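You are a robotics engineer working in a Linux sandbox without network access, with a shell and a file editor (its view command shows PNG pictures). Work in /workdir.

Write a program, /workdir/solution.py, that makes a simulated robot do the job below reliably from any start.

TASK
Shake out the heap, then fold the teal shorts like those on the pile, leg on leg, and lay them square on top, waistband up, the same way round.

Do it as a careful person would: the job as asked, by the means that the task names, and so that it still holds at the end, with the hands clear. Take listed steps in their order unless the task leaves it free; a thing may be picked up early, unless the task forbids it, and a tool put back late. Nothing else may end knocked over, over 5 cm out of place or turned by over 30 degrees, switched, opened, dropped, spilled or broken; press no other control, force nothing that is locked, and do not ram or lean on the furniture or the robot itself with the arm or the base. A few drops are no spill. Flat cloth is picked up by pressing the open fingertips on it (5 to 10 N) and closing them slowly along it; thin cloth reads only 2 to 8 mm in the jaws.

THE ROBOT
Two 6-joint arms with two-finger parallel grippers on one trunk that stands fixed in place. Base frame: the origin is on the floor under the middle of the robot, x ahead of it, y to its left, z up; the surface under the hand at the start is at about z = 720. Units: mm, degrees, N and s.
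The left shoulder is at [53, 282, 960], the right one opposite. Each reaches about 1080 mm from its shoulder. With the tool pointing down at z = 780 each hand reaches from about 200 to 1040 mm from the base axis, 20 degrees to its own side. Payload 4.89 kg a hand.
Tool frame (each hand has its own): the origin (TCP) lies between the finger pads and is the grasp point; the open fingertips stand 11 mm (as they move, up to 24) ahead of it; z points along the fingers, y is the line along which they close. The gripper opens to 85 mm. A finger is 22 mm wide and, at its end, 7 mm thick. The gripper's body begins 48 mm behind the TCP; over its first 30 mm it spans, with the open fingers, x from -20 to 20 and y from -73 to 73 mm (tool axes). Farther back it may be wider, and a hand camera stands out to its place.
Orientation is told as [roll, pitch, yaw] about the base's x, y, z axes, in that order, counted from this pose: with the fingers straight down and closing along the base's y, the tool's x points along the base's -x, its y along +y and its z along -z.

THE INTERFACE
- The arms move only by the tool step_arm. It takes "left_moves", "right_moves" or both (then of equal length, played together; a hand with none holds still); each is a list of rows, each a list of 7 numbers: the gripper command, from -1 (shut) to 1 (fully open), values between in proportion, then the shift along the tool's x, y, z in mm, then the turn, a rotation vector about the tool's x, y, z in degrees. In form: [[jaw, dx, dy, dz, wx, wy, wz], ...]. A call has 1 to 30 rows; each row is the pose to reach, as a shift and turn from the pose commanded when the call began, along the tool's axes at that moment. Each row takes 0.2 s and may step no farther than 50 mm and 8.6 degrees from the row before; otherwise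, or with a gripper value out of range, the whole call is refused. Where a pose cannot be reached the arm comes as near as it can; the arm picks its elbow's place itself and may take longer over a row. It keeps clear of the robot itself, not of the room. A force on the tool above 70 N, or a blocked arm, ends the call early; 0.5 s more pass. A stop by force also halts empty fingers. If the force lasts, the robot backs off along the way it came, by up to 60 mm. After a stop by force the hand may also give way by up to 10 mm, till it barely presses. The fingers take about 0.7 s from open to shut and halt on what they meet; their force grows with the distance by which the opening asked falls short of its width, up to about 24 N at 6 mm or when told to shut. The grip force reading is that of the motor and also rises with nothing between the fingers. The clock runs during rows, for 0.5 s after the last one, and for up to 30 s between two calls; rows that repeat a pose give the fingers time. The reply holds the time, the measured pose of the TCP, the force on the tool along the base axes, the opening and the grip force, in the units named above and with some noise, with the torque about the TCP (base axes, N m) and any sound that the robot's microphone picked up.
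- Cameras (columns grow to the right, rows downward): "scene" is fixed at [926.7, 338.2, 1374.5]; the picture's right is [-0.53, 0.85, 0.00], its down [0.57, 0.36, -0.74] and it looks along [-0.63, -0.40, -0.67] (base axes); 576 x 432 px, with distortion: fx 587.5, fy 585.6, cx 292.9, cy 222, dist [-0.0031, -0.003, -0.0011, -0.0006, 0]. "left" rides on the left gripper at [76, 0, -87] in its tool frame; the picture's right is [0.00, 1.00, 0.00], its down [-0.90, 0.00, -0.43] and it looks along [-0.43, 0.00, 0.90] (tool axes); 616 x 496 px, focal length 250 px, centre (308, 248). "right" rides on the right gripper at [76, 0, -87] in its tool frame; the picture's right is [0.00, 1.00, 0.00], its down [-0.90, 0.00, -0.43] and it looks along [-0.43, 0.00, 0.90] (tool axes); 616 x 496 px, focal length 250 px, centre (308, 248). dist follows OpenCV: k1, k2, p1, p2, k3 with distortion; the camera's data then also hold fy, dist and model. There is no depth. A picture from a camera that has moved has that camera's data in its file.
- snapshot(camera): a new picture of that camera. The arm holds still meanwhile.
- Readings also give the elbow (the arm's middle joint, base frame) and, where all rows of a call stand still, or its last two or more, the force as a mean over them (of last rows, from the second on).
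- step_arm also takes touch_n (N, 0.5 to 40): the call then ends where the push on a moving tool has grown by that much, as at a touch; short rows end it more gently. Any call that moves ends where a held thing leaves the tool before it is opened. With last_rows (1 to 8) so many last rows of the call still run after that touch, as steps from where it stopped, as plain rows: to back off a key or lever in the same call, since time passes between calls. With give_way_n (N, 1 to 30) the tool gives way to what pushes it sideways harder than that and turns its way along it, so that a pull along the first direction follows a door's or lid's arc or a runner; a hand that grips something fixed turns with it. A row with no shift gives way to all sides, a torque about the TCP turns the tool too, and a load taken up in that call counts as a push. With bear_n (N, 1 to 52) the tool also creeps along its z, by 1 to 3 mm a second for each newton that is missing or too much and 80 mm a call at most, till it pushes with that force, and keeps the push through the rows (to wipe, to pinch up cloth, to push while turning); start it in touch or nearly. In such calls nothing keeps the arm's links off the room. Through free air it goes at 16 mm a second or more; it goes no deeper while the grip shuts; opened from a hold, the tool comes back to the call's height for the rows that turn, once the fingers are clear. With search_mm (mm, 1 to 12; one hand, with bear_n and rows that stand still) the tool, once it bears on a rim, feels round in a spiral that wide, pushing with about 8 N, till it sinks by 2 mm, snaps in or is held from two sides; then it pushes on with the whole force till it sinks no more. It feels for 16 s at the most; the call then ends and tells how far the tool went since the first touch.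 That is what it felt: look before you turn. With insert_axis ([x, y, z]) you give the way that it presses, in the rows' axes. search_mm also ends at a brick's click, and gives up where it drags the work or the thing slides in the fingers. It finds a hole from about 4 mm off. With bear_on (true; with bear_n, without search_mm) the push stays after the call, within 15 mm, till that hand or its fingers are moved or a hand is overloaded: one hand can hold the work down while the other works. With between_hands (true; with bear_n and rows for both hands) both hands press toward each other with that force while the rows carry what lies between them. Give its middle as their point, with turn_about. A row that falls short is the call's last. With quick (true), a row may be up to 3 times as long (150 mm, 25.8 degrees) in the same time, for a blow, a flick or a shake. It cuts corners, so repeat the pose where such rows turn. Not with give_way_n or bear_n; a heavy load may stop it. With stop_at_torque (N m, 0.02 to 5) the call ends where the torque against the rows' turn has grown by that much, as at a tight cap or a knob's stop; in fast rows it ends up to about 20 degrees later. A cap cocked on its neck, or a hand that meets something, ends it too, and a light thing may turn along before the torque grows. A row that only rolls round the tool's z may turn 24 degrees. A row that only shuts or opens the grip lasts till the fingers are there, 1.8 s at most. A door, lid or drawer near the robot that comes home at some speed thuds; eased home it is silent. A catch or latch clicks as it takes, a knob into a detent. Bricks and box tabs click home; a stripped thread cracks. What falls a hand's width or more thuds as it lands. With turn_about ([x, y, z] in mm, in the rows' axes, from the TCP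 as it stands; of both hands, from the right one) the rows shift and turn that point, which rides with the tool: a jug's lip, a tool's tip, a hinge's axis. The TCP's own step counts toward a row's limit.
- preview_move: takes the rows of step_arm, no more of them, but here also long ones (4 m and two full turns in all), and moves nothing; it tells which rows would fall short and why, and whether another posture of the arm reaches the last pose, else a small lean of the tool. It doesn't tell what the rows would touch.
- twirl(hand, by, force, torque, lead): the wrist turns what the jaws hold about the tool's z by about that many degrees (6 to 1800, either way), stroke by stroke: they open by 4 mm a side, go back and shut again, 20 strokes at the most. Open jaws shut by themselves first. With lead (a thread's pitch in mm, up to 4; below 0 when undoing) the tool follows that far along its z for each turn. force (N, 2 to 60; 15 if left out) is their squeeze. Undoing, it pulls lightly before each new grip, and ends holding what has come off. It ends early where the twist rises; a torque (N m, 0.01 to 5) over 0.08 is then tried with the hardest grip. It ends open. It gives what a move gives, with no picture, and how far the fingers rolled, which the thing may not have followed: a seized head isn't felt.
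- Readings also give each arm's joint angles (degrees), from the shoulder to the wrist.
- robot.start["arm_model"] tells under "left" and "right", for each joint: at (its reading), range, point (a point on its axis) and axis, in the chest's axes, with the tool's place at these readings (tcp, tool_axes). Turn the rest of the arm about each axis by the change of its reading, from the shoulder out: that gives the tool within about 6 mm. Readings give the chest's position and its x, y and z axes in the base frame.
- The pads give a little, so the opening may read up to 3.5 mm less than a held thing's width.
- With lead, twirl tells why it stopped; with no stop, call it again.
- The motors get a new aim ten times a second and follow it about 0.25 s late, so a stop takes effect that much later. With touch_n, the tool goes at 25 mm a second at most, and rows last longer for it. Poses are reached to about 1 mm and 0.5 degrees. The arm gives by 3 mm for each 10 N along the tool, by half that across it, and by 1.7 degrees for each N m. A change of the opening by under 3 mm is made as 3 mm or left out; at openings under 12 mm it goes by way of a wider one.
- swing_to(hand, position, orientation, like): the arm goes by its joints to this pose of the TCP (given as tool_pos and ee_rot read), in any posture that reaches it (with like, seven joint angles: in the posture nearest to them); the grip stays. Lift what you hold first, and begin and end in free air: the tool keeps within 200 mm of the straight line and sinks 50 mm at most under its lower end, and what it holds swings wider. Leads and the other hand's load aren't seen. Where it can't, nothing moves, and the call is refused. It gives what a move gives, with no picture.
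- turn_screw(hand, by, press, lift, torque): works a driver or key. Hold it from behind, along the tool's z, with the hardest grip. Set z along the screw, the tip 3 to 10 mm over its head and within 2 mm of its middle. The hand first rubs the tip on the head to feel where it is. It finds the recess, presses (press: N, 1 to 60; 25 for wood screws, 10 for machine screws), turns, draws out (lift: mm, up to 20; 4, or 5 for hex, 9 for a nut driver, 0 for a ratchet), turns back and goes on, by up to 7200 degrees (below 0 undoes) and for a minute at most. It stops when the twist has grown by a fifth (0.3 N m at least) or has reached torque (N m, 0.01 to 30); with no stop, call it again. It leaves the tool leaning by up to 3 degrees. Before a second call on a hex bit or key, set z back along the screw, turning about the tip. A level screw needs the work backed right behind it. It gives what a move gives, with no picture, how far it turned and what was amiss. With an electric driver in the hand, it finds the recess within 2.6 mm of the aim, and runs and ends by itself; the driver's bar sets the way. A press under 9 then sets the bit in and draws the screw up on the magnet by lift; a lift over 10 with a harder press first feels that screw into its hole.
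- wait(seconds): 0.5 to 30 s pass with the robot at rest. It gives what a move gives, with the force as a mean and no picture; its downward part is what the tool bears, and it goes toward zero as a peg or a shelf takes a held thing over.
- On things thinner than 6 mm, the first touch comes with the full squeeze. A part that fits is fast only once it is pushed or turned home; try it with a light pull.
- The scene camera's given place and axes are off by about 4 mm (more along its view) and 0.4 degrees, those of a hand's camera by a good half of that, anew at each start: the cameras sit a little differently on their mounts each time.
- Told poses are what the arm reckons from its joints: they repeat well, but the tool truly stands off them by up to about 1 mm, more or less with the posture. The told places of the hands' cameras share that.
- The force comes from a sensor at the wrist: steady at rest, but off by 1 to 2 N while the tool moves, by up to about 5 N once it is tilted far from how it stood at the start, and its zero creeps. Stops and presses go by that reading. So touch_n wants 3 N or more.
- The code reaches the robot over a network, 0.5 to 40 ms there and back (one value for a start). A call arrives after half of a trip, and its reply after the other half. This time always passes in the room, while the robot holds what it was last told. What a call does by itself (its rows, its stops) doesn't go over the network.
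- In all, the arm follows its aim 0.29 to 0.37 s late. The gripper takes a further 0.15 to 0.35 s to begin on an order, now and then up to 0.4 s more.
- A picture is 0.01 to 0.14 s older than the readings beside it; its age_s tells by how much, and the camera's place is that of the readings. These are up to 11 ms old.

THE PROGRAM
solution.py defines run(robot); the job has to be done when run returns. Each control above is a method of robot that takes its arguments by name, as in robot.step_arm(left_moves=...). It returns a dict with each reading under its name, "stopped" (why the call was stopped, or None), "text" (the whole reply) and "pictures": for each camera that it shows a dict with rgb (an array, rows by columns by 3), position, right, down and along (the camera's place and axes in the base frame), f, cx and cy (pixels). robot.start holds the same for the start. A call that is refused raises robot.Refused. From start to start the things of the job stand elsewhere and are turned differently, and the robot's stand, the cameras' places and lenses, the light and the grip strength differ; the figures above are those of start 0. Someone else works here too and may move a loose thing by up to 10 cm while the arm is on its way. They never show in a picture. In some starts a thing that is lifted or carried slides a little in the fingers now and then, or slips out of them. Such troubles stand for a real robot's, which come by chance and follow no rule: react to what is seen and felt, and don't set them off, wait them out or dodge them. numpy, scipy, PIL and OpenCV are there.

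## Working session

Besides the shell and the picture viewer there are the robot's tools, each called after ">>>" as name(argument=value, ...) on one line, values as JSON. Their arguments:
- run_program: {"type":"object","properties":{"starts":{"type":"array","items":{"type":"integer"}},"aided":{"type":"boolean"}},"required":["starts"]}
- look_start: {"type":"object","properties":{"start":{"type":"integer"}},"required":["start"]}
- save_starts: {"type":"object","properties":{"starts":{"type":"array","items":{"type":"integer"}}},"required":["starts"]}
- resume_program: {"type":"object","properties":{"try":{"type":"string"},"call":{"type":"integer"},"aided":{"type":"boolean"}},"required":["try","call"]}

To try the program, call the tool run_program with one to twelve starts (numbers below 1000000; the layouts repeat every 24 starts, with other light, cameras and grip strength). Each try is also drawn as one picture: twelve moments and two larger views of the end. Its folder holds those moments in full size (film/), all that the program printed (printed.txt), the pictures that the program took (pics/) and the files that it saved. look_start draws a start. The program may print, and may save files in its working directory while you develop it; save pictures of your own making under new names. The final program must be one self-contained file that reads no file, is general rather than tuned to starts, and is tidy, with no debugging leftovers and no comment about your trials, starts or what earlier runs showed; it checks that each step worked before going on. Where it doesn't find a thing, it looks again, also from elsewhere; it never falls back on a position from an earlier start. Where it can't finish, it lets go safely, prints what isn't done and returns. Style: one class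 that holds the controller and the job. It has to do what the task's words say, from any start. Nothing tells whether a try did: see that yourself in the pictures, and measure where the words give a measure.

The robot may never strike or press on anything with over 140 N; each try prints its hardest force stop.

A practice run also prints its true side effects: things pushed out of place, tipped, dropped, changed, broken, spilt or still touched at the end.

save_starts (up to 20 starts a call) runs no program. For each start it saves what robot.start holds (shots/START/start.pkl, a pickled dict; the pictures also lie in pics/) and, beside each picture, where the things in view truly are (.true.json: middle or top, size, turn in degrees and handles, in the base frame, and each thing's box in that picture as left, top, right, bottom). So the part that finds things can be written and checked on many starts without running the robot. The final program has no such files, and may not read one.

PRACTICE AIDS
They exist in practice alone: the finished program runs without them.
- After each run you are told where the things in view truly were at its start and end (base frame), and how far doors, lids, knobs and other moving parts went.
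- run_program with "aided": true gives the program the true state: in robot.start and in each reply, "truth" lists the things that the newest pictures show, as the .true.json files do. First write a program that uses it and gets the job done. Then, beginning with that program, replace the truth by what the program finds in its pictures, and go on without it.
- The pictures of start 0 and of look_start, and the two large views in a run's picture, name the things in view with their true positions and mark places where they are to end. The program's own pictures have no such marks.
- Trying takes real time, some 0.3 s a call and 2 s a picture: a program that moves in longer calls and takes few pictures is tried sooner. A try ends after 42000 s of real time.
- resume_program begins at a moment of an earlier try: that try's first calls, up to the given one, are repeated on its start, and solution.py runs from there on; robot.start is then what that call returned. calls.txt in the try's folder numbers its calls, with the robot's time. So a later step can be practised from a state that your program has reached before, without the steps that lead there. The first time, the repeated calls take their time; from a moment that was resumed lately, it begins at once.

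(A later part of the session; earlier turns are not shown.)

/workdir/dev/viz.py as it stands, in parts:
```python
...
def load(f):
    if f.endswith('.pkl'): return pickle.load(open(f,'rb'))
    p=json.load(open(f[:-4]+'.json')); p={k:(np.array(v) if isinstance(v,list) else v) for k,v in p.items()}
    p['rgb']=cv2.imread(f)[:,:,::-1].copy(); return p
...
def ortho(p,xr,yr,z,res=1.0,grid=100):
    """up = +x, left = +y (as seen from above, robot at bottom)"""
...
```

View /workdir/pics/m.png

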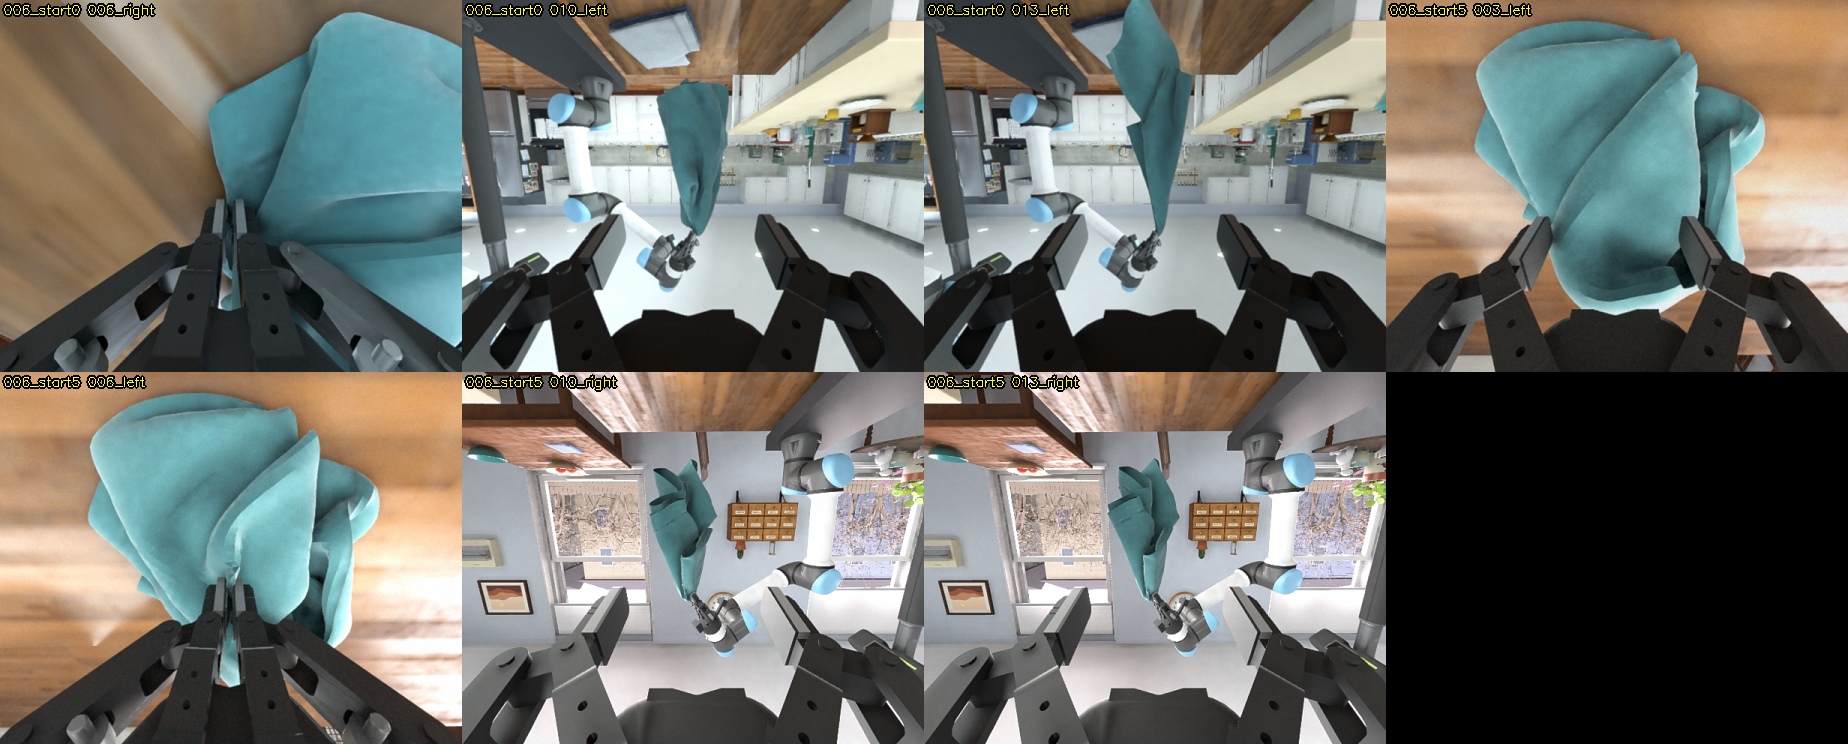

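```bash
cd /workdir; cat > dev/base.py <<'E'
import numpy as np, cv2, pickle, time
from scipy.spatial.transform import Rotation as Rot

DOWN = np.diag([-1.0, 1.0, -1.0])
CAM = np.array([76, 0, -87.])
HANDS = ('left', 'right')
def rot(roll=0., pitch=0., yaw=0.):
    return Rot.from_euler('xyz', [roll, pitch, yaw], degrees=True).as_matrix() @ DOWN
def v3(xy, z): return np.array([xy[0], xy[1], z], float)
def unit(v): return np.asarray(v, float) / np.linalg.norm(v)
def heading(v): return np.degrees(np.arctan2(v[1], v[0]))
def wrap(a, m=360.): return (a + m / 2) % m - m / 2
def jawval(mm): return mm / 42.5 - 1

class Base:
    def __init__(s, robot):
        s.r = robot; s.last = robot.start; s.z = 720.
        s.pos = {}; s.R = {}; s.jaw = {}; s.yaw = {}
        s.axis = {'left': np.array([60., 420.]), 'right': np.array([60., -420.])}
        for h in HANDS:
            s.sync(h); s.jaw[h] = 1.0 if s.last[h + '_width'] > 20 else -1.0; s.yaw[h] = s.last[h + '_ee_rot'][2]
        s.n = 0; s.t0 = time.time()
    def sync(s, h):
        s.pos[h] = np.array(s.last[h + '_tool_pos'], float); s.R[h] = rot(*s.last[h + '_ee_rot'])
    def stretch(s, h, p, z):
        w = p - 242 * z; d = w[:2] - s.axis[h]; r = max(np.hypot(*d), 134.)
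        phi = np.arctan2(d[1], d[0]) + np.arcsin(133.3 / r) * (1 if h == 'left' else -1)
        f = np.array([np.cos(phi), np.sin(phi), 0]); a = unit(np.cross(z, [-f[1], f[0], 0]))
        return np.hypot(np.sqrt(r * r - 133.3 ** 2) - 100 * a @ f, w[2] - 100 * a[2] - 960), np.degrees(phi)
    def pose(s, h, p, yaw, lim=790.):
        d = unit(p[:2] - s.axis[h]); ax = np.array([d[1], -d[0], 0]); R0 = rot(0, 0, yaw)
        for t in np.arange(0, 91, 1.):
            R = Rot.from_rotvec(ax * t, degrees=True).as_matrix() @ R0
            if s.stretch(h, p, R[:, 2])[0] < lim: return R
        print('unreachable', h, p); return R
    def play(s, tracks, **kw):
        n = max(len(t) for t in tracks.values())
        tracks = {h: t + [t[-1]] * (n - len(t)) for h, t in tracks.items()}
        for i in range(0, n, 30):
            a = {}
            for h, t in tracks.items():
                a[h + '_moves'] = [[float(j), *map(float, s.R[h].T @ (p - s.pos[h])), *map(float, Rot.from_matrix(s.R[h].T @ R).as_rotvec(degrees=True))] for p, R, j in t[i:i + 30]]
            s.last = s.r.step_arm(**a, **kw)
            for h, t in tracks.items():
                s.pos[h], s.R[h], s.jaw[h] = t[i:i + 30][-1]
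                err = np.linalg.norm(s.pos[h] - s.last[h + '_tool_pos'])
                if s.last['stopped'] or 'bear_n' in kw or err > 20:
                    if err > 20 and not kw: print('short', h, s.pos[h], s.last[h + '_tool_pos'], s.last['text'][-400:])
                    s.sync(h)
            if s.last['stopped']:
                print('stopped:', s.last['stopped']); break
        return s.last
    def go(s, step=47., turn=8., hold=0, **kw):
        """hand=[(p, yaw or R or None, jaw or None), ...]; waypoints are passed together"""
        goals = {h: kw.pop(h) for h in HANDS if h in kw}
        goals = {h: (g if isinstance(g, list) else [g]) for h, g in goals.items()}
        m = max(len(g) for g in goals.values()); cur = {h: (s.pos[h], s.R[h], s.jaw[h]) for h in goals}
        tr = {h: [] for h in goals}
        for i in range(m):
            G = {}; n = 1
            for h, g in goals.items():
                w = g[min(i, len(g) - 1)]; w = tuple(w) + (None,) * (3 - len(w)); p = np.array(w[0], float)
                if isinstance(w[1], np.ndarray) and w[1].ndim == 2: R = w[1]
                else:
                    if w[1] is not None: s.yaw[h] = w[1]
                    R = s.pose(h, p, s.yaw[h])
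                j = cur[h][2] if w[2] is None else w[2]
                rv = Rot.from_matrix(cur[h][1].T @ R).as_rotvec(degrees=True); G[h] = (p, R, j, rv)
                n = max(n, int(np.ceil(np.linalg.norm(p - cur[h][0]) / step)), int(np.ceil(np.linalg.norm(rv) / turn)))
            for h, (p, R, j, rv) in G.items():
                p0, R0, _ = cur[h]
                tr[h] += [(p0 + (p - p0) * k / n, R0 @ Rot.from_rotvec(rv * k / n, degrees=True).as_matrix(), j) for k in range(1, n + 1)]
                cur[h] = (p, R, j)
        return s.play({h: t + [t[-1]] * hold for h, t in tr.items()}, **kw)
    def snap(s, c, name=None):
        r = s.r.snapshot(camera=c); p = r['pictures'][c]; s.n += 1
        pickle.dump(dict(p, truth=r.get('truth')), open(f'snap_{s.n:02d}_{name or ""}_{c}.pkl', 'wb'))
        for x in r.get('truth') or []:
            if x['name'].startswith('teal'):
                s.T = x; s.C = np.array(x['own_corners'])
                print('   truth', name, s.C.astype(int).tolist(), x['neck'], x['lies_open'], x['top_z'])
        return p
    def info(s, tag=''):
        L = s.last
        print(tag, 't', L['t'], *[f"{h[0]}: {np.round(L[h+'_tool_pos']).astype(int).tolist()} F{np.round(L[h+'_ft_force']).astype(int).tolist()} w{L[h+'_width']}" for h in HANDS], 'wall', int(time.time() - s.t0))
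    def view(s, h, target, height=560., yaw=0., pitch=12.):
        R = rot(0, pitch, yaw); back = np.array([np.cos(np.radians(yaw)), np.sin(np.radians(yaw))]) * 10
        return v3(np.array(target[:2]) + back, s.z + height) - R @ CAM, R
    def pinch(s, spots, force=7., n=2, gap=85., z=None):
        z = z or s.z; j0 = jawval(gap)
        s.go(**{h: [(v3(xy, z + 90), yaw, j0), (v3(xy, z + 45),), (v3(xy, z + 20 + (85 - gap) * 0.2),)] for h, (xy, yaw) in spots.items()}); s.info('over')
        js = [j0] * 2 + list(np.linspace(j0, -1, n + 1)[1:])
        s.play({h: [(s.pos[h], s.R[h], j) for j in js] for h in spots}, bear_n=force); s.info('pinched')
    def shake(s, hands, n=3, d=(0, 0, -120)):
        tr = {h: [] for h in hands}
        for h in hands:
            for k in range(n): tr[h] += [(s.pos[h] + d, s.R[h], -1), (s.pos[h], s.R[h], -1)]
        s.play(tr, quick=True)
    def release(s, hands, jaw=1., up=100):
        s.play({h: [(s.pos[h], s.R[h], jaw)] for h in hands})
        s.go(**{h: (s.pos[h] + [0, 0, up],) for h in hands})
E
cat > dev/e4.py <<'E'
def run(robot):
    b = Base(robot)
    T = {t['name']: t for t in robot.start['truth']}
    S = T['teal shorts']; H = np.array(S['centre']); P = np.array(T['folded grey shorts']['centre'])
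    b.go(left=b.view('left', [520, H[1] + 250], 600, pitch=15), right=b.view('right', [480, P[1] + 100], 600, pitch=15))
    b.snap('left', 'survey'); b.snap('right', 'survey')
    x0 = P[0] - 130; yc = P[1] + 540
    c = np.array(S['own_corners'][3]); out = unit((c - H)[:2])
    b.go(right=(v3(c, 900), wrap(heading(out) + 90, 180)))
    b.pinch({'right': (c[:2] + 8 * out, wrap(heading(out) + 90, 180))}, n=1)
    top = np.array([x0 + 300, yc + 130, 1430.])
    b.go(right=[(v3(c, 1000),), (top, 30)], left=(np.array([350, yc + 420, 1250.]), 0.)); b.info('up')
    b.shake(['right']); b.snap('scene', 'hang')
    end = np.array([x0 + 60, yc - 300, 770.])
    b.go(right=[(top + [-10, -20, -80],), (end,)], left=[(b.pos['left'],), b.view('left', [x0 + 220, yc])]); b.info('laid')
    b.snap('left', 'laid1')
    wa = b.C[2]; mid = np.array(b.T['centre']); d = unit((wa - b.pos['right'])[:2]); out = unit((wa - mid)[:2])
    b.pinch({'left': (wa[:2] - 5 * out, wrap(heading(out) + 90, 180))}, n=2)
    L = lambda x, z: np.array([x, yc + 165, z]); R = lambda x, z: np.array([x, yc - 165, z])
    b.go(left=[(b.pos['left'] + [0, 0, 200],), (L(x0 + 400, 1260), 0.)], right=[(b.pos['right'] + [0, 0, 200],), (R(x0 + 400, 1260), 0.)]); b.info('up2')
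    b.shake(HANDS); b.snap('scene', 'hang2'); b.snap('left', 'hang2'); b.info('shaken')
    b.go(left=[(L(x0 + 520, 1240),), (L(x0 + 500, 1180),), (L(x0 + 60, 790),), (L(x0, 755),)], right=[(R(x0 + 520, 1240),), (R(x0 + 500, 1180),), (R(x0 + 60, 790),), (R(x0, 755),)]); b.info('laid2')
    b.snap('left', 'held')
    b.release(HANDS)
    b.go(left=b.view('left', [x0 + 230, yc]), right=(np.array([400, yc - 450, 1100.]), 0.)); b.snap('left', 'flat'); b.info('end')
E
cat dev/base.py dev/e4.py > solution.py
```

```text
(no output)
```

>>> run_program(starts=[0,5,8,10,20,23], aided=true)

```text
start 0: the program ran to its end; ended at 46 s after 23 calls; force stops 0; side effects: none; picture: runs/007_start0/film.png
truly, at the start (base frame, mm): teal shorts middle [591.0, 151.0, 752.0], its own corners (two of the hem, then the upper outer ends) [[582.0, 199.0, 721.0], [483.0, 148.0, 721.0], [512.0, 36.0, 725.0], [648.0, 69.0, 723.0]], the middle of its top edge [529.0, 97.0, 721.0], 18% lying open; folded grey shorts middle [417.0, -249.0, 744.0], turned -74.0 degrees; folded blue shorts middle [404.0, -245.0, 728.0], turned -75.0 degrees
truly, at the end (base frame, mm): teal shorts middle [498.0, 128.0, 738.0], its own corners (two of the hem, then the upper outer ends) [[754.0, 38.0, 722.0], [716.0, 126.0, 722.0], [308.0, 234.0, 725.0], [317.0, 90.0, 741.0]], the middle of its top edge [351.0, 163.0, 721.0], 39% lying open; folded grey shorts middle [417.0, -249.0, 744.0], turned -74.0 degrees; folded blue shorts middle [404.0, -245.0, 728.0], turned -75.0 degrees
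239, 722], [515, 291, 722], [226, 3, 725], [345, -47, 748]] [304.0, 15.0, 721.0] 0.33 792.0
short left [230.44908731   5.28158324 740.        ] [230.2, 5.6, 766.7] ght_ee_rot: [-1.0, 2.3, 30.0]
right_ft_force: [0.8, 1.2, 0.4]
right_ft_torque: [0.0, 0.02, -0.02]
right_width: 3.2
right_finger_force: 23.9
right_joint angles: [37.6, 20.9, 0.0, 127.2, 145.7, 90.7, 7.6]
right_elbow: [175.9, -321.9, 1357.2]
left joints allow a turn about the tool's z of: [0.0, -130.0]
chest position: [0.1, -0.0, 959.9]
chest axes: [[1.0, 0.0, 0.0], [0.0, 1.0, 0.0], [0.0, 0.0, 1.0]]
over t 27.1 l: [230, 6, 767] F[1, 0, 0] w85.1 r: [335, -42, 778] F[1, 1, 0] w3.2 wall 324
pinched t 28.1 l: [231, 6, 765] F[-1, 0, 0] w85.1 r: [335, -42, 778] F[1, 1, 1] w3.2 wall 337
up2 t 33.0 l: [685, 455, 1261] F[0, 0, 0] w0.0 r: [688, 128, 1258] F[0, -1, -3] w3.2 wall 401
   truth hang2 [[781, 71, 802], [744, 151, 805], [602, 137, 1145], [700, 128, 1232]] [644.0, 147.0, 1136.0] 0.11 1251.0
   truth hang2 [[774, 70, 800], [737, 149, 804], [597, 143, 1149], [700, 128, 1232]] [643.0, 145.0, 1136.0] 0.11 1251.0
shaken t 35.3 l: [685, 456, 1261] F[0, 0, 0] w0.0 r: [688, 128, 1259] F[0, -1, -3] w3.2 wall 430
short left [287. 456. 755.] [328.8, 455.5, 780.3] ue: [0.01, 0.05, 0.01]
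right_width: 3.2
right_finger_force: 23.7
right_joint angles: [52.0, 33.8, 0.0, 105.8, 139.2, 90.2, 52.0]
right_elbow: [200.0, -228.8, 1313.0]
left joints allow a turn about the tool's z of: [130.0, -210.0]
right joints allow a turn about the tool's z of: [120.0, -220.0]
chest position: [0.1, -0.0, 959.9]
chest axes: [[1.0, 0.0001, 0.0], [-0.0001, 1.0, 0.0], [0.0, 0.0, 1.0]]
short right [287. 126. 755.] [317.5, 126.3, 772.1] ue: [0.01, 0.05, 0.01]
right_width: 3.2
right_finger_force: 23.7
right_joint angles: [52.0, 33.8, 0.0, 105.8, 139.2, 90.2, 52.0]
right_elbow: [200.0, -228.8, 1313.0]
left joints allow a turn about the tool's z of: [130.0, -210.0]
right joints allow a turn about the tool's z of: [120.0, -220.0]
chest position: [0.1, -0.0, 959.9]
chest axes: [[1.0, 0.0001, 0.0], [-0.0001, 1.0, 0.0], [0.0, 0.0, 1.0]]
laid2 t 39.9 l: [329, 456, 780] F[0, 0, 0] w0.0 r: [318, 126, 772] F[2, 0, 1] w3.2 wall 466
   truth held [[754, 38, 722], [716, 126, 722], [308, 230, 726], [322, 118, 744]] [351.0, 163.0, 721.0] 0.38 785.0
   truth flat [[754, 38, 722], [716, 126, 722], [308, 234, 725], [317, 90, 741]] [351.0, 163.0, 721.0] 0.39 783.0
end t 46.0 l: [585, 290, 1178] F[0, 0, -1] w85.1 r: [399, -160, 1099] F[0, 0, 0] w85.1 wall 493

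start 5: the program ran to its end; ended at 46 s after 24 calls; force stops 0; side effects: none; picture: runs/007_start5/film.png
truly, at the start (base frame, mm): teal shorts middle [551.0, -5.0, 752.0], its own corners (two of the hem, then the upper outer ends) [[552.0, 45.0, 721.0], [445.0, 16.0, 721.0], [448.0, -99.0, 725.0], [588.0, -98.0, 723.0]], the middle of its top edge [478.0, -43.0, 721.0], 18% lying open; folded grey shorts middle [339.0, -402.0, 744.0], turned -93.0 degrees; folded blue shorts middle [327.0, -405.0, 728.0], turned -95.0 degrees
truly, at the end (base frame, mm): teal shorts middle [546.0, -16.0, 740.0], its own corners (two of the hem, then the upper outer ends) [[710.0, -65.0, 722.0], [495.0, 35.0, 722.0], [543.0, -45.0, 725.0], [283.0, -36.0, 735.0]], the middle of its top edge [464.0, -97.0, 722.0], 29% lying open; folded grey shorts middle [339.0, -402.0, 744.0], turned -93.0 degrees; folded blue shorts middle [327.0, -405.0, 728.0], turned -95.0 degrees
0.0, 146.4, 138.6, 89.4, -3.6]
right_elbow: [6.0, -439.0, 1381.1]
left joints allow a turn about the tool's z of: [170.0, -170.0]
right joints allow a turn about the tool's z of: [170.0, 0.0]
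chest position: [0.1, -0.0, 960.1]
chest axes: [[1.0, 0.0, 0.0], [0.0, 1.0, 0.0], [0.0, 0.0, 1.0]]
short right [ 609.  -27. 1260.] [268.8, -163.4, 844.0] ight_ft_torque: [0.64, -0.03, 0.13]
right_width: 3.2
right_finger_force: 7.2
right_joint angles: [26.5, -7.6, 0.0, 146.4, 138.6, 89.4, -3.6]
right_elbow: [6.0, -439.0, 1381.1]
left joints allow a turn about the tool's z of: [170.0, -170.0]
right joints allow a turn about the tool's z of: [170.0, 0.0]
chest position: [0.1, -0.0, 960.1]
chest axes: [[1.0, 0.0, 0.0], [0.0, 1.0, 0.0], [0.0, 0.0, 1.0]]
up2 t 30.8 l: [227, -85, 848] F[-4, 11, 13] w0.0 r: [269, -163, 844] F[4, -11, -14] w3.2 wall 399
   truth hang2 [[530, 127, 722], [421, 97, 721], [214, -95, 723], [274, -167, 816]] [307.0, -130.0, 721.0] 0.32 835.0
   truth hang2 [[530, 127, 722], [421, 97, 721], [214, -95, 723], [274, -167, 816]] [308.0, -130.0, 721.0] 0.32 835.0
shaken t 32.8 l: [226, -84, 844] F[-6, 14, 5] w0.0 r: [270, -164, 848] F[6, -14, -6] w3.2 wall 430
short left [209. 303. 755.] [277.6, 304.5, 813.4] que: [0.04, 0.04, 0.02]
right_width: 3.2
right_finger_force: 6.9
right_joint angles: [45.0, 16.5, 0.0, 131.4, 147.5, 90.7, 45.2]
right_elbow: [139.9, -330.2, 1368.0]
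left joints allow a turn about the tool's z of: [170.0, -170.0]
right joints allow a turn about the tool's z of: [130.0, -220.0]
chest position: [0.1, -0.0, 960.1]
chest axes: [[1.0, 0.0, -0.0001], [0.0, 1.0, 0.0], [0.0001, 0.0, 1.0]]
short right [209. -27. 755.] [270.2, -24.6, 793.0] que: [0.04, 0.04, 0.02]
right_width: 3.2
right_finger_force: 6.9
right_joint angles: [45.0, 16.5, 0.0, 131.4, 147.5, 90.7, 45.2]
right_elbow: [139.9, -330.2, 1368.0]
left joints allow a turn about the tool's z of: [170.0, -170.0]
right joints allow a turn about the tool's z of: [130.0, -220.0]
chest position: [0.1, -0.0, 960.1]
chest axes: [[1.0, 0.0, -0.0001], [0.0, 1.0, 0.0], [0.0001, 0.0, 1.0]]
laid2 t 40.5 l: [278, 304, 813] F[0, 0, 0] w0.0 r: [270, -25, 793] F[1, 0, 0] w3.2 wall 482
   truth held [[710, -65, 723], [495, 36, 722], [542, -45, 724], [280, -32, 762]] [461.0, -96.0, 723.0] 0.29 779.0
   truth flat [[710, -65, 722], [495, 35, 722], [543, -45, 725], [283, -36, 735]] [464.0, -97.0, 722.0] 0.29 775.0
end t 46.0 l: [503, 137, 1180] F[0, 0, 0] w85.2 r: [399, -312, 1101] F[0, 0, 0] w85.2 wall 496

start 8: the program ran to its end; ended at 44 s after 23 calls; force stops 0; side effects: none; picture: runs/007_start8/film.png
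truly, at the start (base frame, mm): teal shorts middle [562.0, 11.0, 752.0], its own corners (two of the hem, then the upper outer ends) [[571.0, 59.0, 721.0], [460.0, 48.0, 721.0], [445.0, -67.0, 725.0], [584.0, -87.0, 723.0]], the middle of its top edge [483.0, -16.0, 721.0], 18% lying open; folded grey shorts middle [366.0, -404.0, 744.0], turned -91.0 degrees; folded blue shorts middle [355.0, -410.0, 728.0], turned -92.0 degrees
truly, at the end (base frame, mm): teal shorts middle [390.0, 231.0, 736.0], its own corners (two of the hem, then the upper outer ends) [[567.0, 291.0, 723.0], [644.0, 273.0, 722.0], [286.0, 314.0, 762.0], [279.0, -11.0, 736.0]], the middle of its top edge [295.0, 154.0, 721.0], 34% lying open; folded grey shorts middle [366.0, -404.0, 744.0], turned -91.0 degrees; folded blue shorts middle [355.0, -410.0, 728.0], turned -92.0 degrees
0, -1, 3] w85.3 wall 20
pinched t 8.5 l: [580, 261, 1216] F[1, 0, 0] w85.3 r: [586, -95, 750] F[0, 2, 10] w3.1 wall 75
up t 13.4 l: [350, 556, 1249] F[0, 0, 0] w85.3 r: [540, 270, 1424] F[0, -1, -3] w2.9 wall 134
   truth hang [[650, 260, 981], [550, 273, 761], [503, 241, 1067], [558, 289, 1407]] [539.0, 239.0, 1223.0] 0.12 1427.0
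laid t 20.3 l: [522, 136, 1179] F[0, 1, 0] w85.3 r: [295, -164, 768] F[1, 0, 0] w2.9 wall 203
   truth laid1 [[527, 115, 721], [490, 252, 722], [380, 107, 722], [301, -163, 736]] [435.0, -81.0, 722.0] 0.35 764.0
over t 23.1 l: [384, 105, 741] F[0, 0, 1] w85.3 r: [295, -164, 769] F[1, 0, 0] w2.9 wall 236
pinched t 26.6 l: [386, 104, 752] F[2, -1, 8] w7.5 r: [295, -164, 769] F[0, 0, 0] w2.9 wall 297
up2 t 30.2 l: [638, 294, 1256] F[2, -18, -3] w9.1 r: [637, -20, 1256] F[-3, 18, 0] w3.6 wall 357
   truth hang2 [[644, 285, 933], [745, 295, 892], [644, 298, 1228], [643, -17, 1224]] [597.0, 146.0, 1188.0] 0.14 1255.0
   truth hang2 [[646, 285, 933], [743, 295, 892], [644, 298, 1228], [643, -17, 1224]] [595.0, 146.0, 1188.0] 0.14 1255.0
shaken t 32.6 l: [639, 294, 1255] F[2, -18, -3] w9.1 r: [638, -20, 1255] F[-2, 18, 0] w3.6 wall 395
short left [236. 301. 755.] [300.3, 297.5, 792.0] t_torque: [0.55, 0.06, 0.34]
right_width: 3.6
right_finger_force: 31.8
right_joint angles: [41.8, 18.3, 0.0, 129.8, 148.6, 88.9, 41.7]
right_elbow: [155.1, -326.0, 1362.8]
left joints allow a turn about the tool's z of: [170.0, -170.0]
right joints allow a turn about the tool's z of: [130.0, -210.0]
chest position: [-0.1, -0.0, 960.0]
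chest axes: [[1.0, 0.0, 0.0], [0.0, 1.0, 0.0], [0.0, 0.0, 1.0]]
short right [236. -29. 755.] [297.3, -21.5, 789.5] t_torque: [0.55, 0.06, 0.34]
right_width: 3.6
right_finger_force: 31.8
right_joint angles: [41.8, 18.3, 0.0, 129.8, 148.6, 88.9, 41.7]
right_elbow: [155.1, -326.0, 1362.8]
left joints allow a turn about the tool's z of: [170.0, -170.0]
right joints allow a turn about the tool's z of: [130.0, -210.0]
chest position: [-0.1, -0.0, 960.0]
chest axes: [[1.0, 0.0, 0.0], [0.0, 1.0, 0.0], [0.0, 0.0, 1.0]]
laid2 t 36.9 l: [300, 298, 792] F[3, -21, -1] w9.6 r: [297, -22, 790] F[-2, 21, 1] w3.6 wall 450
   truth held [[567, 290, 723], [644, 273, 723], [306, 301, 765], [302, -18, 758]] [295.0, 154.0, 725.0] 0.32 792.0
   truth flat [[567, 291, 723], [644, 273, 722], [286, 314, 762], [279, -11, 736]] [295.0, 154.0, 721.0] 0.34 785.0
end t 43.6 l: [532, 131, 1173] F[0, 0, 0] w85.3 r: [396, -314, 1105] F[0, 0, 0] w85.3 wall 481

start 10: the program ran to its end; ended at 42 s after 24 calls; force stops 1, the hardest at 391 N; side effects: none; picture: runs/007_start10/film.png
truly, at the start (base frame, mm): teal shorts middle [561.0, 138.0, 752.0], its own corners (two of the hem, then the upper outer ends) [[575.0, 185.0, 721.0], [463.0, 186.0, 721.0], [437.0, 73.0, 725.0], [573.0, 39.0, 723.0]], the middle of its top edge [480.0, 119.0, 721.0], 18% lying open; folded grey shorts middle [366.0, -259.0, 744.0], turned -76.0 degrees; folded blue shorts middle [356.0, -256.0, 728.0], turned -77.0 degrees
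truly, at the end (base frame, mm): teal shorts middle [480.0, 109.0, 738.0], its own corners (two of the hem, then the upper outer ends) [[735.0, 20.0, 735.0], [702.0, 125.0, 722.0], [297.0, 194.0, 721.0], [301.0, 98.0, 764.0]], the middle of its top edge [370.0, 135.0, 724.0], 36% lying open; folded grey shorts middle [366.0, -259.0, 744.0], turned -76.0 degrees; folded blue shorts middle [356.0, -256.0, 728.0], turned -77.0 degrees
about the tool's z of: [0.0, 0.0]
chest position: [-0.3, 0.0, 960.0]
chest axes: [[1.0, 0.0, 0.0002], [0.0, 1.0, 0.0], [-0.0002, 0.0, 1.0]]
short right [ 636.  116. 1260.] [295.4, -19.8, 808.6] ft_torque: [0.14, 0.01, 0.02]
right_width: 2.7
right_finger_force: 33.9
right_joint angles: [42.6, 15.8, 0.0, 128.3, 143.8, 89.8, 12.4]
right_elbow: [141.1, -336.1, 1368.9]
left joints allow a turn about the tool's z of: [0.0, -100.0]
right joints allow a turn about the tool's z of: [0.0, 0.0]
chest position: [-0.3, 0.0, 960.0]
chest axes: [[1.0, 0.0, 0.0002], [0.0, 1.0, 0.0], [-0.0002, 0.0, 1.0]]
up2 t 26.2 l: [278, 74, 920] F[0, 0, -1] w0.0 r: [295, -20, 809] F[0, 0, -1] w2.7 wall 315
stopped: stopped in row 3 (right hand): the force on the tool passed its limit at 391 N (the readings are from after the stop); the commanded pose is now the measured one
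   truth hang2 [[541, 235, 722], [477, 309, 722], [201, 15, 725], [305, -24, 730]] [290.0, 39.0, 724.0] 0.33 784.0
   truth hang2 [[541, 235, 722], [477, 309, 722], [201, 15, 725], [305, -24, 730]] [290.0, 39.0, 724.0] 0.33 784.0
shaken t 27.6 l: [280, 72, 858] F[0, 1, 0] w0.0 r: [299, -17, 756] F[0, 0, 4] w2.7 wall 341
short left [236. 446. 755.] [318.0, 446.1, 810.2] _finger_force: 33.5
right_joint angles: [52.9, 29.8, 0.0, 109.2, 139.2, 89.8, 52.7]
right_elbow: [182.0, -247.0, 1329.0]
left joints allow a turn about the tool's z of: [130.0, -210.0]
right joints allow a turn about the tool's z of: [120.0, -220.0]
chest position: [-0.2, 0.1, 960.0]
chest axes: [[1.0, 0.0, -0.0001], [0.0, 1.0, -0.0001], [0.0001, 0.0001, 1.0]]
stops so far: 1, the hardest at 391 N
short right [236. 116. 755.] [296.4, 115.5, 791.5] _finger_force: 33.5
right_joint angles: [52.9, 29.8, 0.0, 109.2, 139.2, 89.8, 52.7]
right_elbow: [182.0, -247.0, 1329.0]
left joints allow a turn about the tool's z of: [130.0, -210.0]
right joints allow a turn about the tool's z of: [120.0, -220.0]
chest position: [-0.2, 0.1, 960.0]
chest axes: [[1.0, 0.0, -0.0001], [0.0, 1.0, -0.0001], [0.0001, 0.0001, 1.0]]
stops so far: 1, the hardest at 391 N
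laid2 t 35.2 l: [318, 446, 810] F[0, 0, 0] w0.0 r: [296, 116, 792] F[1, 0, 0] w2.7 wall 436
   truth held [[735, 20, 735], [702, 125, 722], [298, 194, 721], [303, 105, 763]] [369.0, 134.0, 725.0] 0.35 779.0
   truth flat [[735, 20, 735], [702, 125, 722], [297, 194, 721], [301, 98, 764]] [370.0, 135.0, 724.0] 0.36 783.0
end t 41.7 l: [534, 282, 1178] F[-1, 0, -1] w85.3 r: [399, -168, 1101] F[0, 0, 0] w85.3 wall 450

start 20: the program ran to its end; ended at 41 s after 24 calls; force stops 1, the hardest at 419 N; side effects: none; picture: runs/007_start20/film.png
truly, at the start (base frame, mm): teal shorts middle [545.0, 104.0, 752.0], its own corners (two of the hem, then the upper outer ends) [[565.0, 150.0, 721.0], [454.0, 163.0, 721.0], [415.0, 54.0, 725.0], [546.0, 5.0, 723.0]], the middle of its top edge [463.0, 95.0, 721.0], 18% lying open; folded grey shorts middle [338.0, -301.0, 744.0], turned -96.0 degrees; folded blue shorts middle [326.0, -300.0, 728.0], turned -97.0 degrees
truly, at the end (base frame, mm): teal shorts middle [450.0, 63.0, 737.0], its own corners (two of the hem, then the upper outer ends) [[711.0, 16.0, 733.0], [645.0, 67.0, 722.0], [255.0, 122.0, 722.0], [276.0, 60.0, 762.0]], the middle of its top edge [302.0, -32.0, 722.0], 34% lying open; folded grey shorts middle [338.0, -301.0, 744.0], turned -96.0 degrees; folded blue shorts middle [326.0, -300.0, 728.0], turned -97.0 degrees
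urn about the tool's z of: [160.0, -180.0]
chest position: [-0.1, 0.1, 960.0]
chest axes: [[1.0, 0.0, 0.0], [0.0, 1.0, 0.0], [0.0, 0.0, 1.0]]
short right [ 608.   74. 1260.] [267.4, -61.6, 808.6] t_ft_torque: [0.1, 0.03, -0.02]
right_width: 2.9
right_finger_force: 37.6
right_joint angles: [40.9, 10.4, 0.0, 136.0, 146.0, 89.9, 10.8]
right_elbow: [113.1, -363.9, 1378.0]
left joints allow a turn about the tool's z of: [0.0, -100.0]
right joints allow a turn about the tool's z of: [160.0, -180.0]
chest position: [-0.1, 0.1, 960.0]
chest axes: [[1.0, 0.0, 0.0], [0.0, 1.0, 0.0], [0.0, 0.0, 1.0]]
up2 t 26.4 l: [253, 30, 895] F[0, 0, 0] w0.0 r: [267, -62, 809] F[0, 0, -1] w2.9 wall 324
stopped: stopped in row 3 (right hand): the force on the tool passed its limit at 419 N (the readings are from after the stop); the commanded pose is now the measured one
   truth hang2 [[530, 216, 722], [416, 232, 721], [173, -47, 724], [282, -62, 727]] [299.0, -72.0, 721.0] 0.31 788.0
   truth hang2 [[530, 216, 722], [416, 232, 721], [173, -47, 724], [282, -62, 727]] [299.0, -72.0, 721.0] 0.31 788.0
shaken t 27.8 l: [254, 29, 833] F[0, 0, -1] w0.0 r: [272, -58, 754] F[1, -1, 5] w2.9 wall 349
short left [208. 404. 755.] [308.4, 404.0, 826.6] dth: 2.9
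right_finger_force: 37.4
right_joint angles: [52.7, 25.1, 0.0, 117.7, 143.1, 90.0, 52.6]
right_elbow: [164.1, -272.2, 1344.9]
left joints allow a turn about the tool's z of: [140.0, -200.0]
right joints allow a turn about the tool's z of: [120.0, -220.0]
chest position: [-0.1, 0.1, 960.0]
chest axes: [[1.0, 0.0, 0.0], [0.0, 1.0, 0.0], [0.0, 0.0, 1.0]]
stops so far: 1, the hardest at 419 N
short right [208.  74. 755.] [267.9, 73.6, 791.0] dth: 2.9
right_finger_force: 37.4
right_joint angles: [52.7, 25.1, 0.0, 117.7, 143.1, 90.0, 52.6]
right_elbow: [164.1, -272.2, 1344.9]
left joints allow a turn about the tool's z of: [140.0, -200.0]
right joints allow a turn about the tool's z of: [120.0, -220.0]
chest position: [-0.1, 0.1, 960.0]
chest axes: [[1.0, 0.0, 0.0], [0.0, 1.0, 0.0], [0.0, 0.0, 1.0]]
stops so far: 1, the hardest at 419 N
laid2 t 35.5 l: [308, 404, 827] F[0, 0, 0] w0.0 r: [268, 74, 791] F[1, 0, 0] w2.9 wall 439
   truth held [[711, 17, 733], [644, 67, 722], [256, 122, 722], [276, 65, 761]] [302.0, -31.0, 722.0] 0.34 779.0
   truth flat [[711, 16, 733], [645, 67, 722], [255, 122, 722], [276, 60, 762]] [302.0, -32.0, 722.0] 0.34 784.0
end t 41.2 l: [505, 237, 1177] F[0, 0, 0] w85.3 r: [399, -211, 1100] F[0, 0, 0] w85.3 wall 456

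start 23: the program ran to its end; ended at 43 s after 24 calls; force stops 1, the hardest at 406 N; side effects: none; picture: runs/007_start23/film.png
truly, at the start (base frame, mm): teal shorts middle [508.0, 74.0, 752.0], its own corners (two of the hem, then the upper outer ends) [[505.0, 123.0, 721.0], [400.0, 85.0, 721.0], [414.0, -30.0, 725.0], [553.0, -15.0, 723.0]], the middle of its top edge [439.0, 29.0, 721.0], 18% lying open; folded grey shorts middle [366.0, -304.0, 744.0], turned -93.0 degrees; folded blue shorts middle [355.0, -307.0, 728.0], turned -94.0 degrees
truly, at the end (base frame, mm): teal shorts middle [570.0, 81.0, 742.0], its own corners (two of the hem, then the upper outer ends) [[745.0, 15.0, 721.0], [539.0, 190.0, 722.0], [558.0, 40.0, 725.0], [307.0, 54.0, 730.0]], the middle of its top edge [484.0, 54.0, 721.0], 30% lying open; folded grey shorts middle [366.0, -304.0, 744.0], turned -93.0 degrees; folded blue shorts middle [355.0, -307.0, 728.0], turned -94.0 degrees
llow a turn about the tool's z of: [0.0, 0.0]
chest position: [-0.2, 0.0, 959.9]
chest axes: [[1.0, 0.0, 0.0001], [0.0, 1.0, 0.0], [-0.0001, 0.0, 1.0]]
short right [ 636.   71. 1260.] [294.7, -63.3, 809.9] ft_torque: [0.04, -0.11, 0.02]
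right_width: 2.9
right_finger_force: 21.5
right_joint angles: [38.3, 11.7, 0.0, 134.1, 145.5, 89.8, 8.4]
right_elbow: [123.0, -360.8, 1376.1]
left joints allow a turn about the tool's z of: [0.0, -110.0]
right joints allow a turn about the tool's z of: [0.0, 0.0]
chest position: [-0.2, 0.0, 959.9]
chest axes: [[1.0, 0.0, 0.0001], [0.0, 1.0, 0.0], [-0.0001, 0.0, 1.0]]
up2 t 27.1 l: [270, 32, 914] F[0, 0, 0] w0.0 r: [295, -63, 810] F[0, 0, 0] w2.9 wall 327
stopped: stopped in row 3 (right hand): the force on the tool passed its limit at 406 N (the readings are from after the stop); the commanded pose is now the measured one
   truth hang2 [[546, 200, 722], [488, 251, 722], [203, -25, 726], [302, -65, 729]] [303.0, 2.0, 721.0] 0.33 796.0
   truth hang2 [[546, 200, 722], [488, 251, 722], [203, -25, 726], [302, -65, 729]] [303.0, 2.0, 721.0] 0.33 796.0
shaken t 28.8 l: [272, 32, 850] F[0, 0, 0] w0.0 r: [299, -60, 755] F[0, 0, 5] w2.9 wall 359
short left [236. 401. 755.] [320.0, 400.6, 810.9] 9
right_finger_force: 20.8
right_joint angles: [50.1, 26.0, 0.0, 115.8, 141.5, 90.0, 49.9]
right_elbow: [173.9, -272.1, 1342.1]
left joints allow a turn about the tool's z of: [140.0, -200.0]
right joints allow a turn about the tool's z of: [120.0, -220.0]
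chest position: [-0.1, 0.1, 959.9]
chest axes: [[1.0, 0.0, 0.0], [0.0, 1.0, -0.0001], [0.0, 0.0001, 1.0]]
stops so far: 1, the hardest at 406 N
short right [236.  71. 755.] [296.0, 70.9, 791.4] 9
right_finger_force: 20.8
right_joint angles: [50.1, 26.0, 0.0, 115.8, 141.5, 90.0, 49.9]
right_elbow: [173.9, -272.1, 1342.1]
left joints allow a turn about the tool's z of: [140.0, -200.0]
right joints allow a turn about the tool's z of: [120.0, -220.0]
chest position: [-0.1, 0.1, 959.9]
chest axes: [[1.0, 0.0, 0.0], [0.0, 1.0, -0.0001], [0.0, 0.0001, 1.0]]
stops so far: 1, the hardest at 406 N
laid2 t 36.4 l: [320, 401, 811] F[0, 0, 0] w0.0 r: [296, 71, 791] F[1, 0, 0] w2.9 wall 443
   truth held [[745, 15, 722], [540, 190, 722], [559, 40, 725], [303, 63, 760]] [484.0, 54.0, 721.0] 0.29 778.0
   truth flat [[745, 15, 721], [539, 190, 722], [558, 40, 725], [307, 54, 730]] [484.0, 54.0, 721.0] 0.3 775.0
end t 43.0 l: [532, 235, 1178] F[0, 0, 0] w85.2 r: [398, -215, 1100] F[0, 0, 0] w85.2 wall 459
```

```bash
cd /workdir; cat > dev/om.py <<'E'
import sys,glob; sys.path.insert(0,'/workdir/dev')
from viz import *
# om.py cols res files...  ortho montage centred on the camera
cols=int(sys.argv[1]); res=float(sys.argv[2]); ims=[]
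for f in sys.argv[3:]:
    p=load(f); c=p['position'][:2]
    T=[t for t in (p.get('truth') or []) if t['name'].startswith('teal')]
    if T: c=np.array(T[0]['centre'][:2])
    xr=(c[0]-380,c[0]+380); yr=(c[1]-400,c[1]+400)
    im=ortho(p,xr,yr,724,res,100)[:int(760/res),:int(800/res)].copy()
    for t in T:
        for n,q in zip(['O1','O2','W1','W2'],t['own_corners']):
            u=(int((yr[1]-q[1])/res),int((xr[1]-q[0])/res)); cv2.circle(im,u,3,(255,0,255),1); cv2.putText(im,n,(u[0]+4,u[1]),0,0.4,(255,0,255),1)
    cv2.putText(im,f.split('/')[-2][-7:]+' '+f.split('/')[-1][5:-4],(30,28),0,0.5,(255,255,255),1); ims.append(im)
while len(ims)%cols: ims.append(np.zeros_like(ims[0]))
cv2.imwrite('/workdir/pics/m.png',np.vstack([np.hstack(ims[i:i+cols]) for i in range(0,len(ims),cols)]))
E
python3 dev/om.py 4 1.9 runs/007_start*/snap_*laid1* runs/007_start{0,8}/snap_*flat*; grep -h -i "reach\|clear\|short by" runs/007_start*/printed.txt | cut -c1-300 | head; head -c 600 runs/007_start0/printed.txt
```

```text
unreachable right [ 587.  421. 1430.]
unreachable right [ 536.  411. 1430.]
   truth survey [[582, 199, 721], [483, 148, 721], [512, 36, 725], [648, 69, 723]] [529.0, 97.0, 721.0] 0.18 837.0
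   truth survey [[582, 199, 721], [483, 148, 721], [512, 36, 725], [648, 69, 723]] [529.0, 97.0, 721.0] 0.18 837.0
over t 5.9 l: [581, 401, 1216] F[0, -1, 0] w85.1 r: [653, 63, 742] F[1, -1, 3] w85.1 wall 20
pinched t 8.6 l: [581, 401, 1216] F[0, 0, -1] w85.1 r: [653, 64, 751] F[0, 2, 7] w3.2 wall 71
unreachable right [ 587.  421. 1430.]
up t 13.7 l: [350, 711, 1250] F[0, 0, -1] w85.1 r: [593, 414, 1414] F[0, -1, -4] w3.2 wall 137
   truth hang [[651, 348, 991], [632, 453, 986], [
```

View /workdir/pics/m.png

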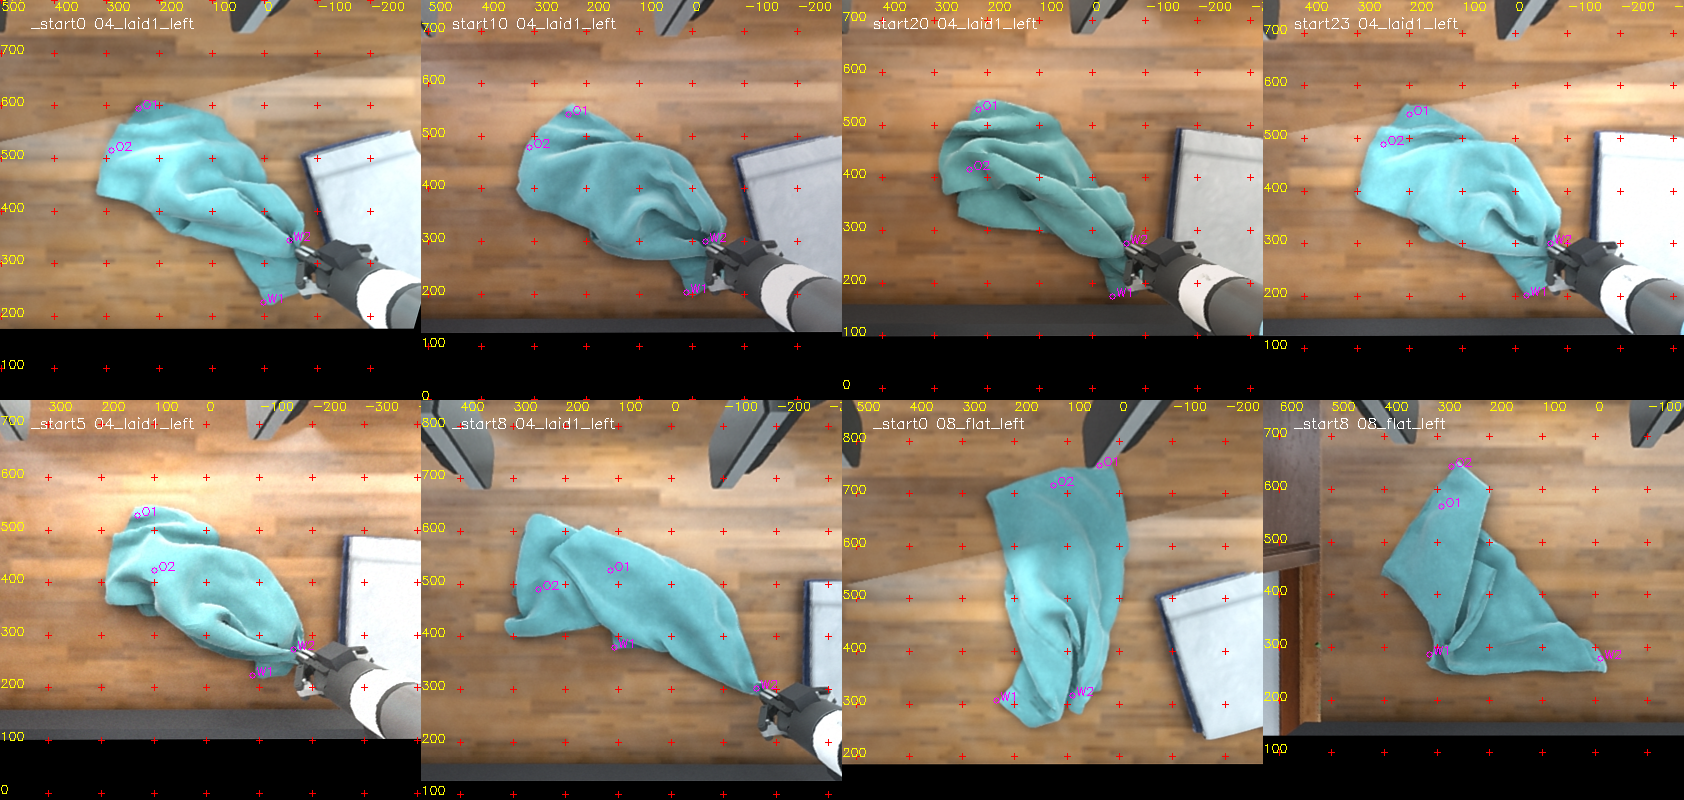

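```bash
cd /workdir; cat > dev/e5.py <<'E'
def run(robot):
    b = Base(robot); out = open('log.txt', 'w')
    def prev(h, poses):
        rows = [[1., *map(float, b.R[h].T @ (np.array(p, float) - b.pos[h])), *map(float, Rot.from_matrix(b.R[h].T @ R).as_rotvec(degrees=True))] for p, R in poses]
        try: r = robot.preview_move(**{h + '_moves': rows})
        except robot.Refused as e: return {'text': 'refused ' + str(e)}
        return r
    b.go(left=(np.array([450, 650, 1100.]), 0.), right=(np.array([550, -300, 1100.]), 0.))
    r = prev('right', [([550, -100, 1000], rot())]); print({k: v for k, v in r.items() if k != 'pictures'}, file=out)
    for y in (-700, -500, -300, -100, 100, 300):
        for yaw in (0, 90, -90, 150):
            r = prev('right', [([480, y, 900], rot(0, 0, yaw))] + [([x, y, 745], rot(0, 0, yaw)) for x in range(400, 100, -20)])
            print('near', y, yaw, r['text'][:420].replace('\n', ' | '), file=out)
    for hd in (45, 65, 85):
        for dip in (10, 30):
            for z in (900, 1200):
                R = rot(0, -(90 - dip), hd); d = R[:, 2] * [1, 1, 0]; tip = np.array([600, 0, z])
                r = prev('right', [(tip - unit(d) * k, R) for k in (150, 0, 150, 250, 300, 350, 400)])
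                print('side', hd, dip, z, r['text'][:420].replace('\n', ' | '), file=out)
    for p in ([600, 0, 1500], [600, 0, 1600], [550, 0, 1700], [550, 150, 1600]):
        R = b.pose('right', np.array(p, float), 40.)
        r = prev('right', [(p, R)]); print('top', p, R[:, 2].round(2), r['text'][:420].replace('\n', ' | '), file=out)
    out.close()
E
cat dev/base.py dev/e5.py > solution.py
```

```text
(no output)
```

>>> run_program(starts=[0])

```text
start 0: the program ran to its end; ended at 4 s after 42 calls; force stops 0; side effects: none; picture: runs/008_start0/film.png
truly, at the start (base frame, mm): teal shorts middle [591.0, 151.0, 752.0], its own corners (two of the hem, then the upper outer ends) [[582.0, 199.0, 721.0], [483.0, 148.0, 721.0], [512.0, 36.0, 725.0], [648.0, 69.0, 723.0]], the middle of its top edge [529.0, 97.0, 721.0], 18% lying open; folded grey shorts middle [417.0, -249.0, 744.0], turned -74.0 degrees; folded blue shorts middle [404.0, -245.0, 728.0], turned -75.0 degrees
truly, at the end (base frame, mm): teal shorts middle [591.0, 151.0, 752.0], its own corners (two of the hem, then the upper outer ends) [[582.0, 199.0, 721.0], [483.0, 148.0, 721.0], [512.0, 36.0, 725.0], [648.0, 69.0, 723.0]], the middle of its top edge [529.0, 97.0, 721.0], 18% lying open; folded grey shorts middle [417.0, -249.0, 744.0], turned -74.0 degrees; folded blue shorts middle [404.0, -245.0, 728.0], turned -75.0 degrees
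```

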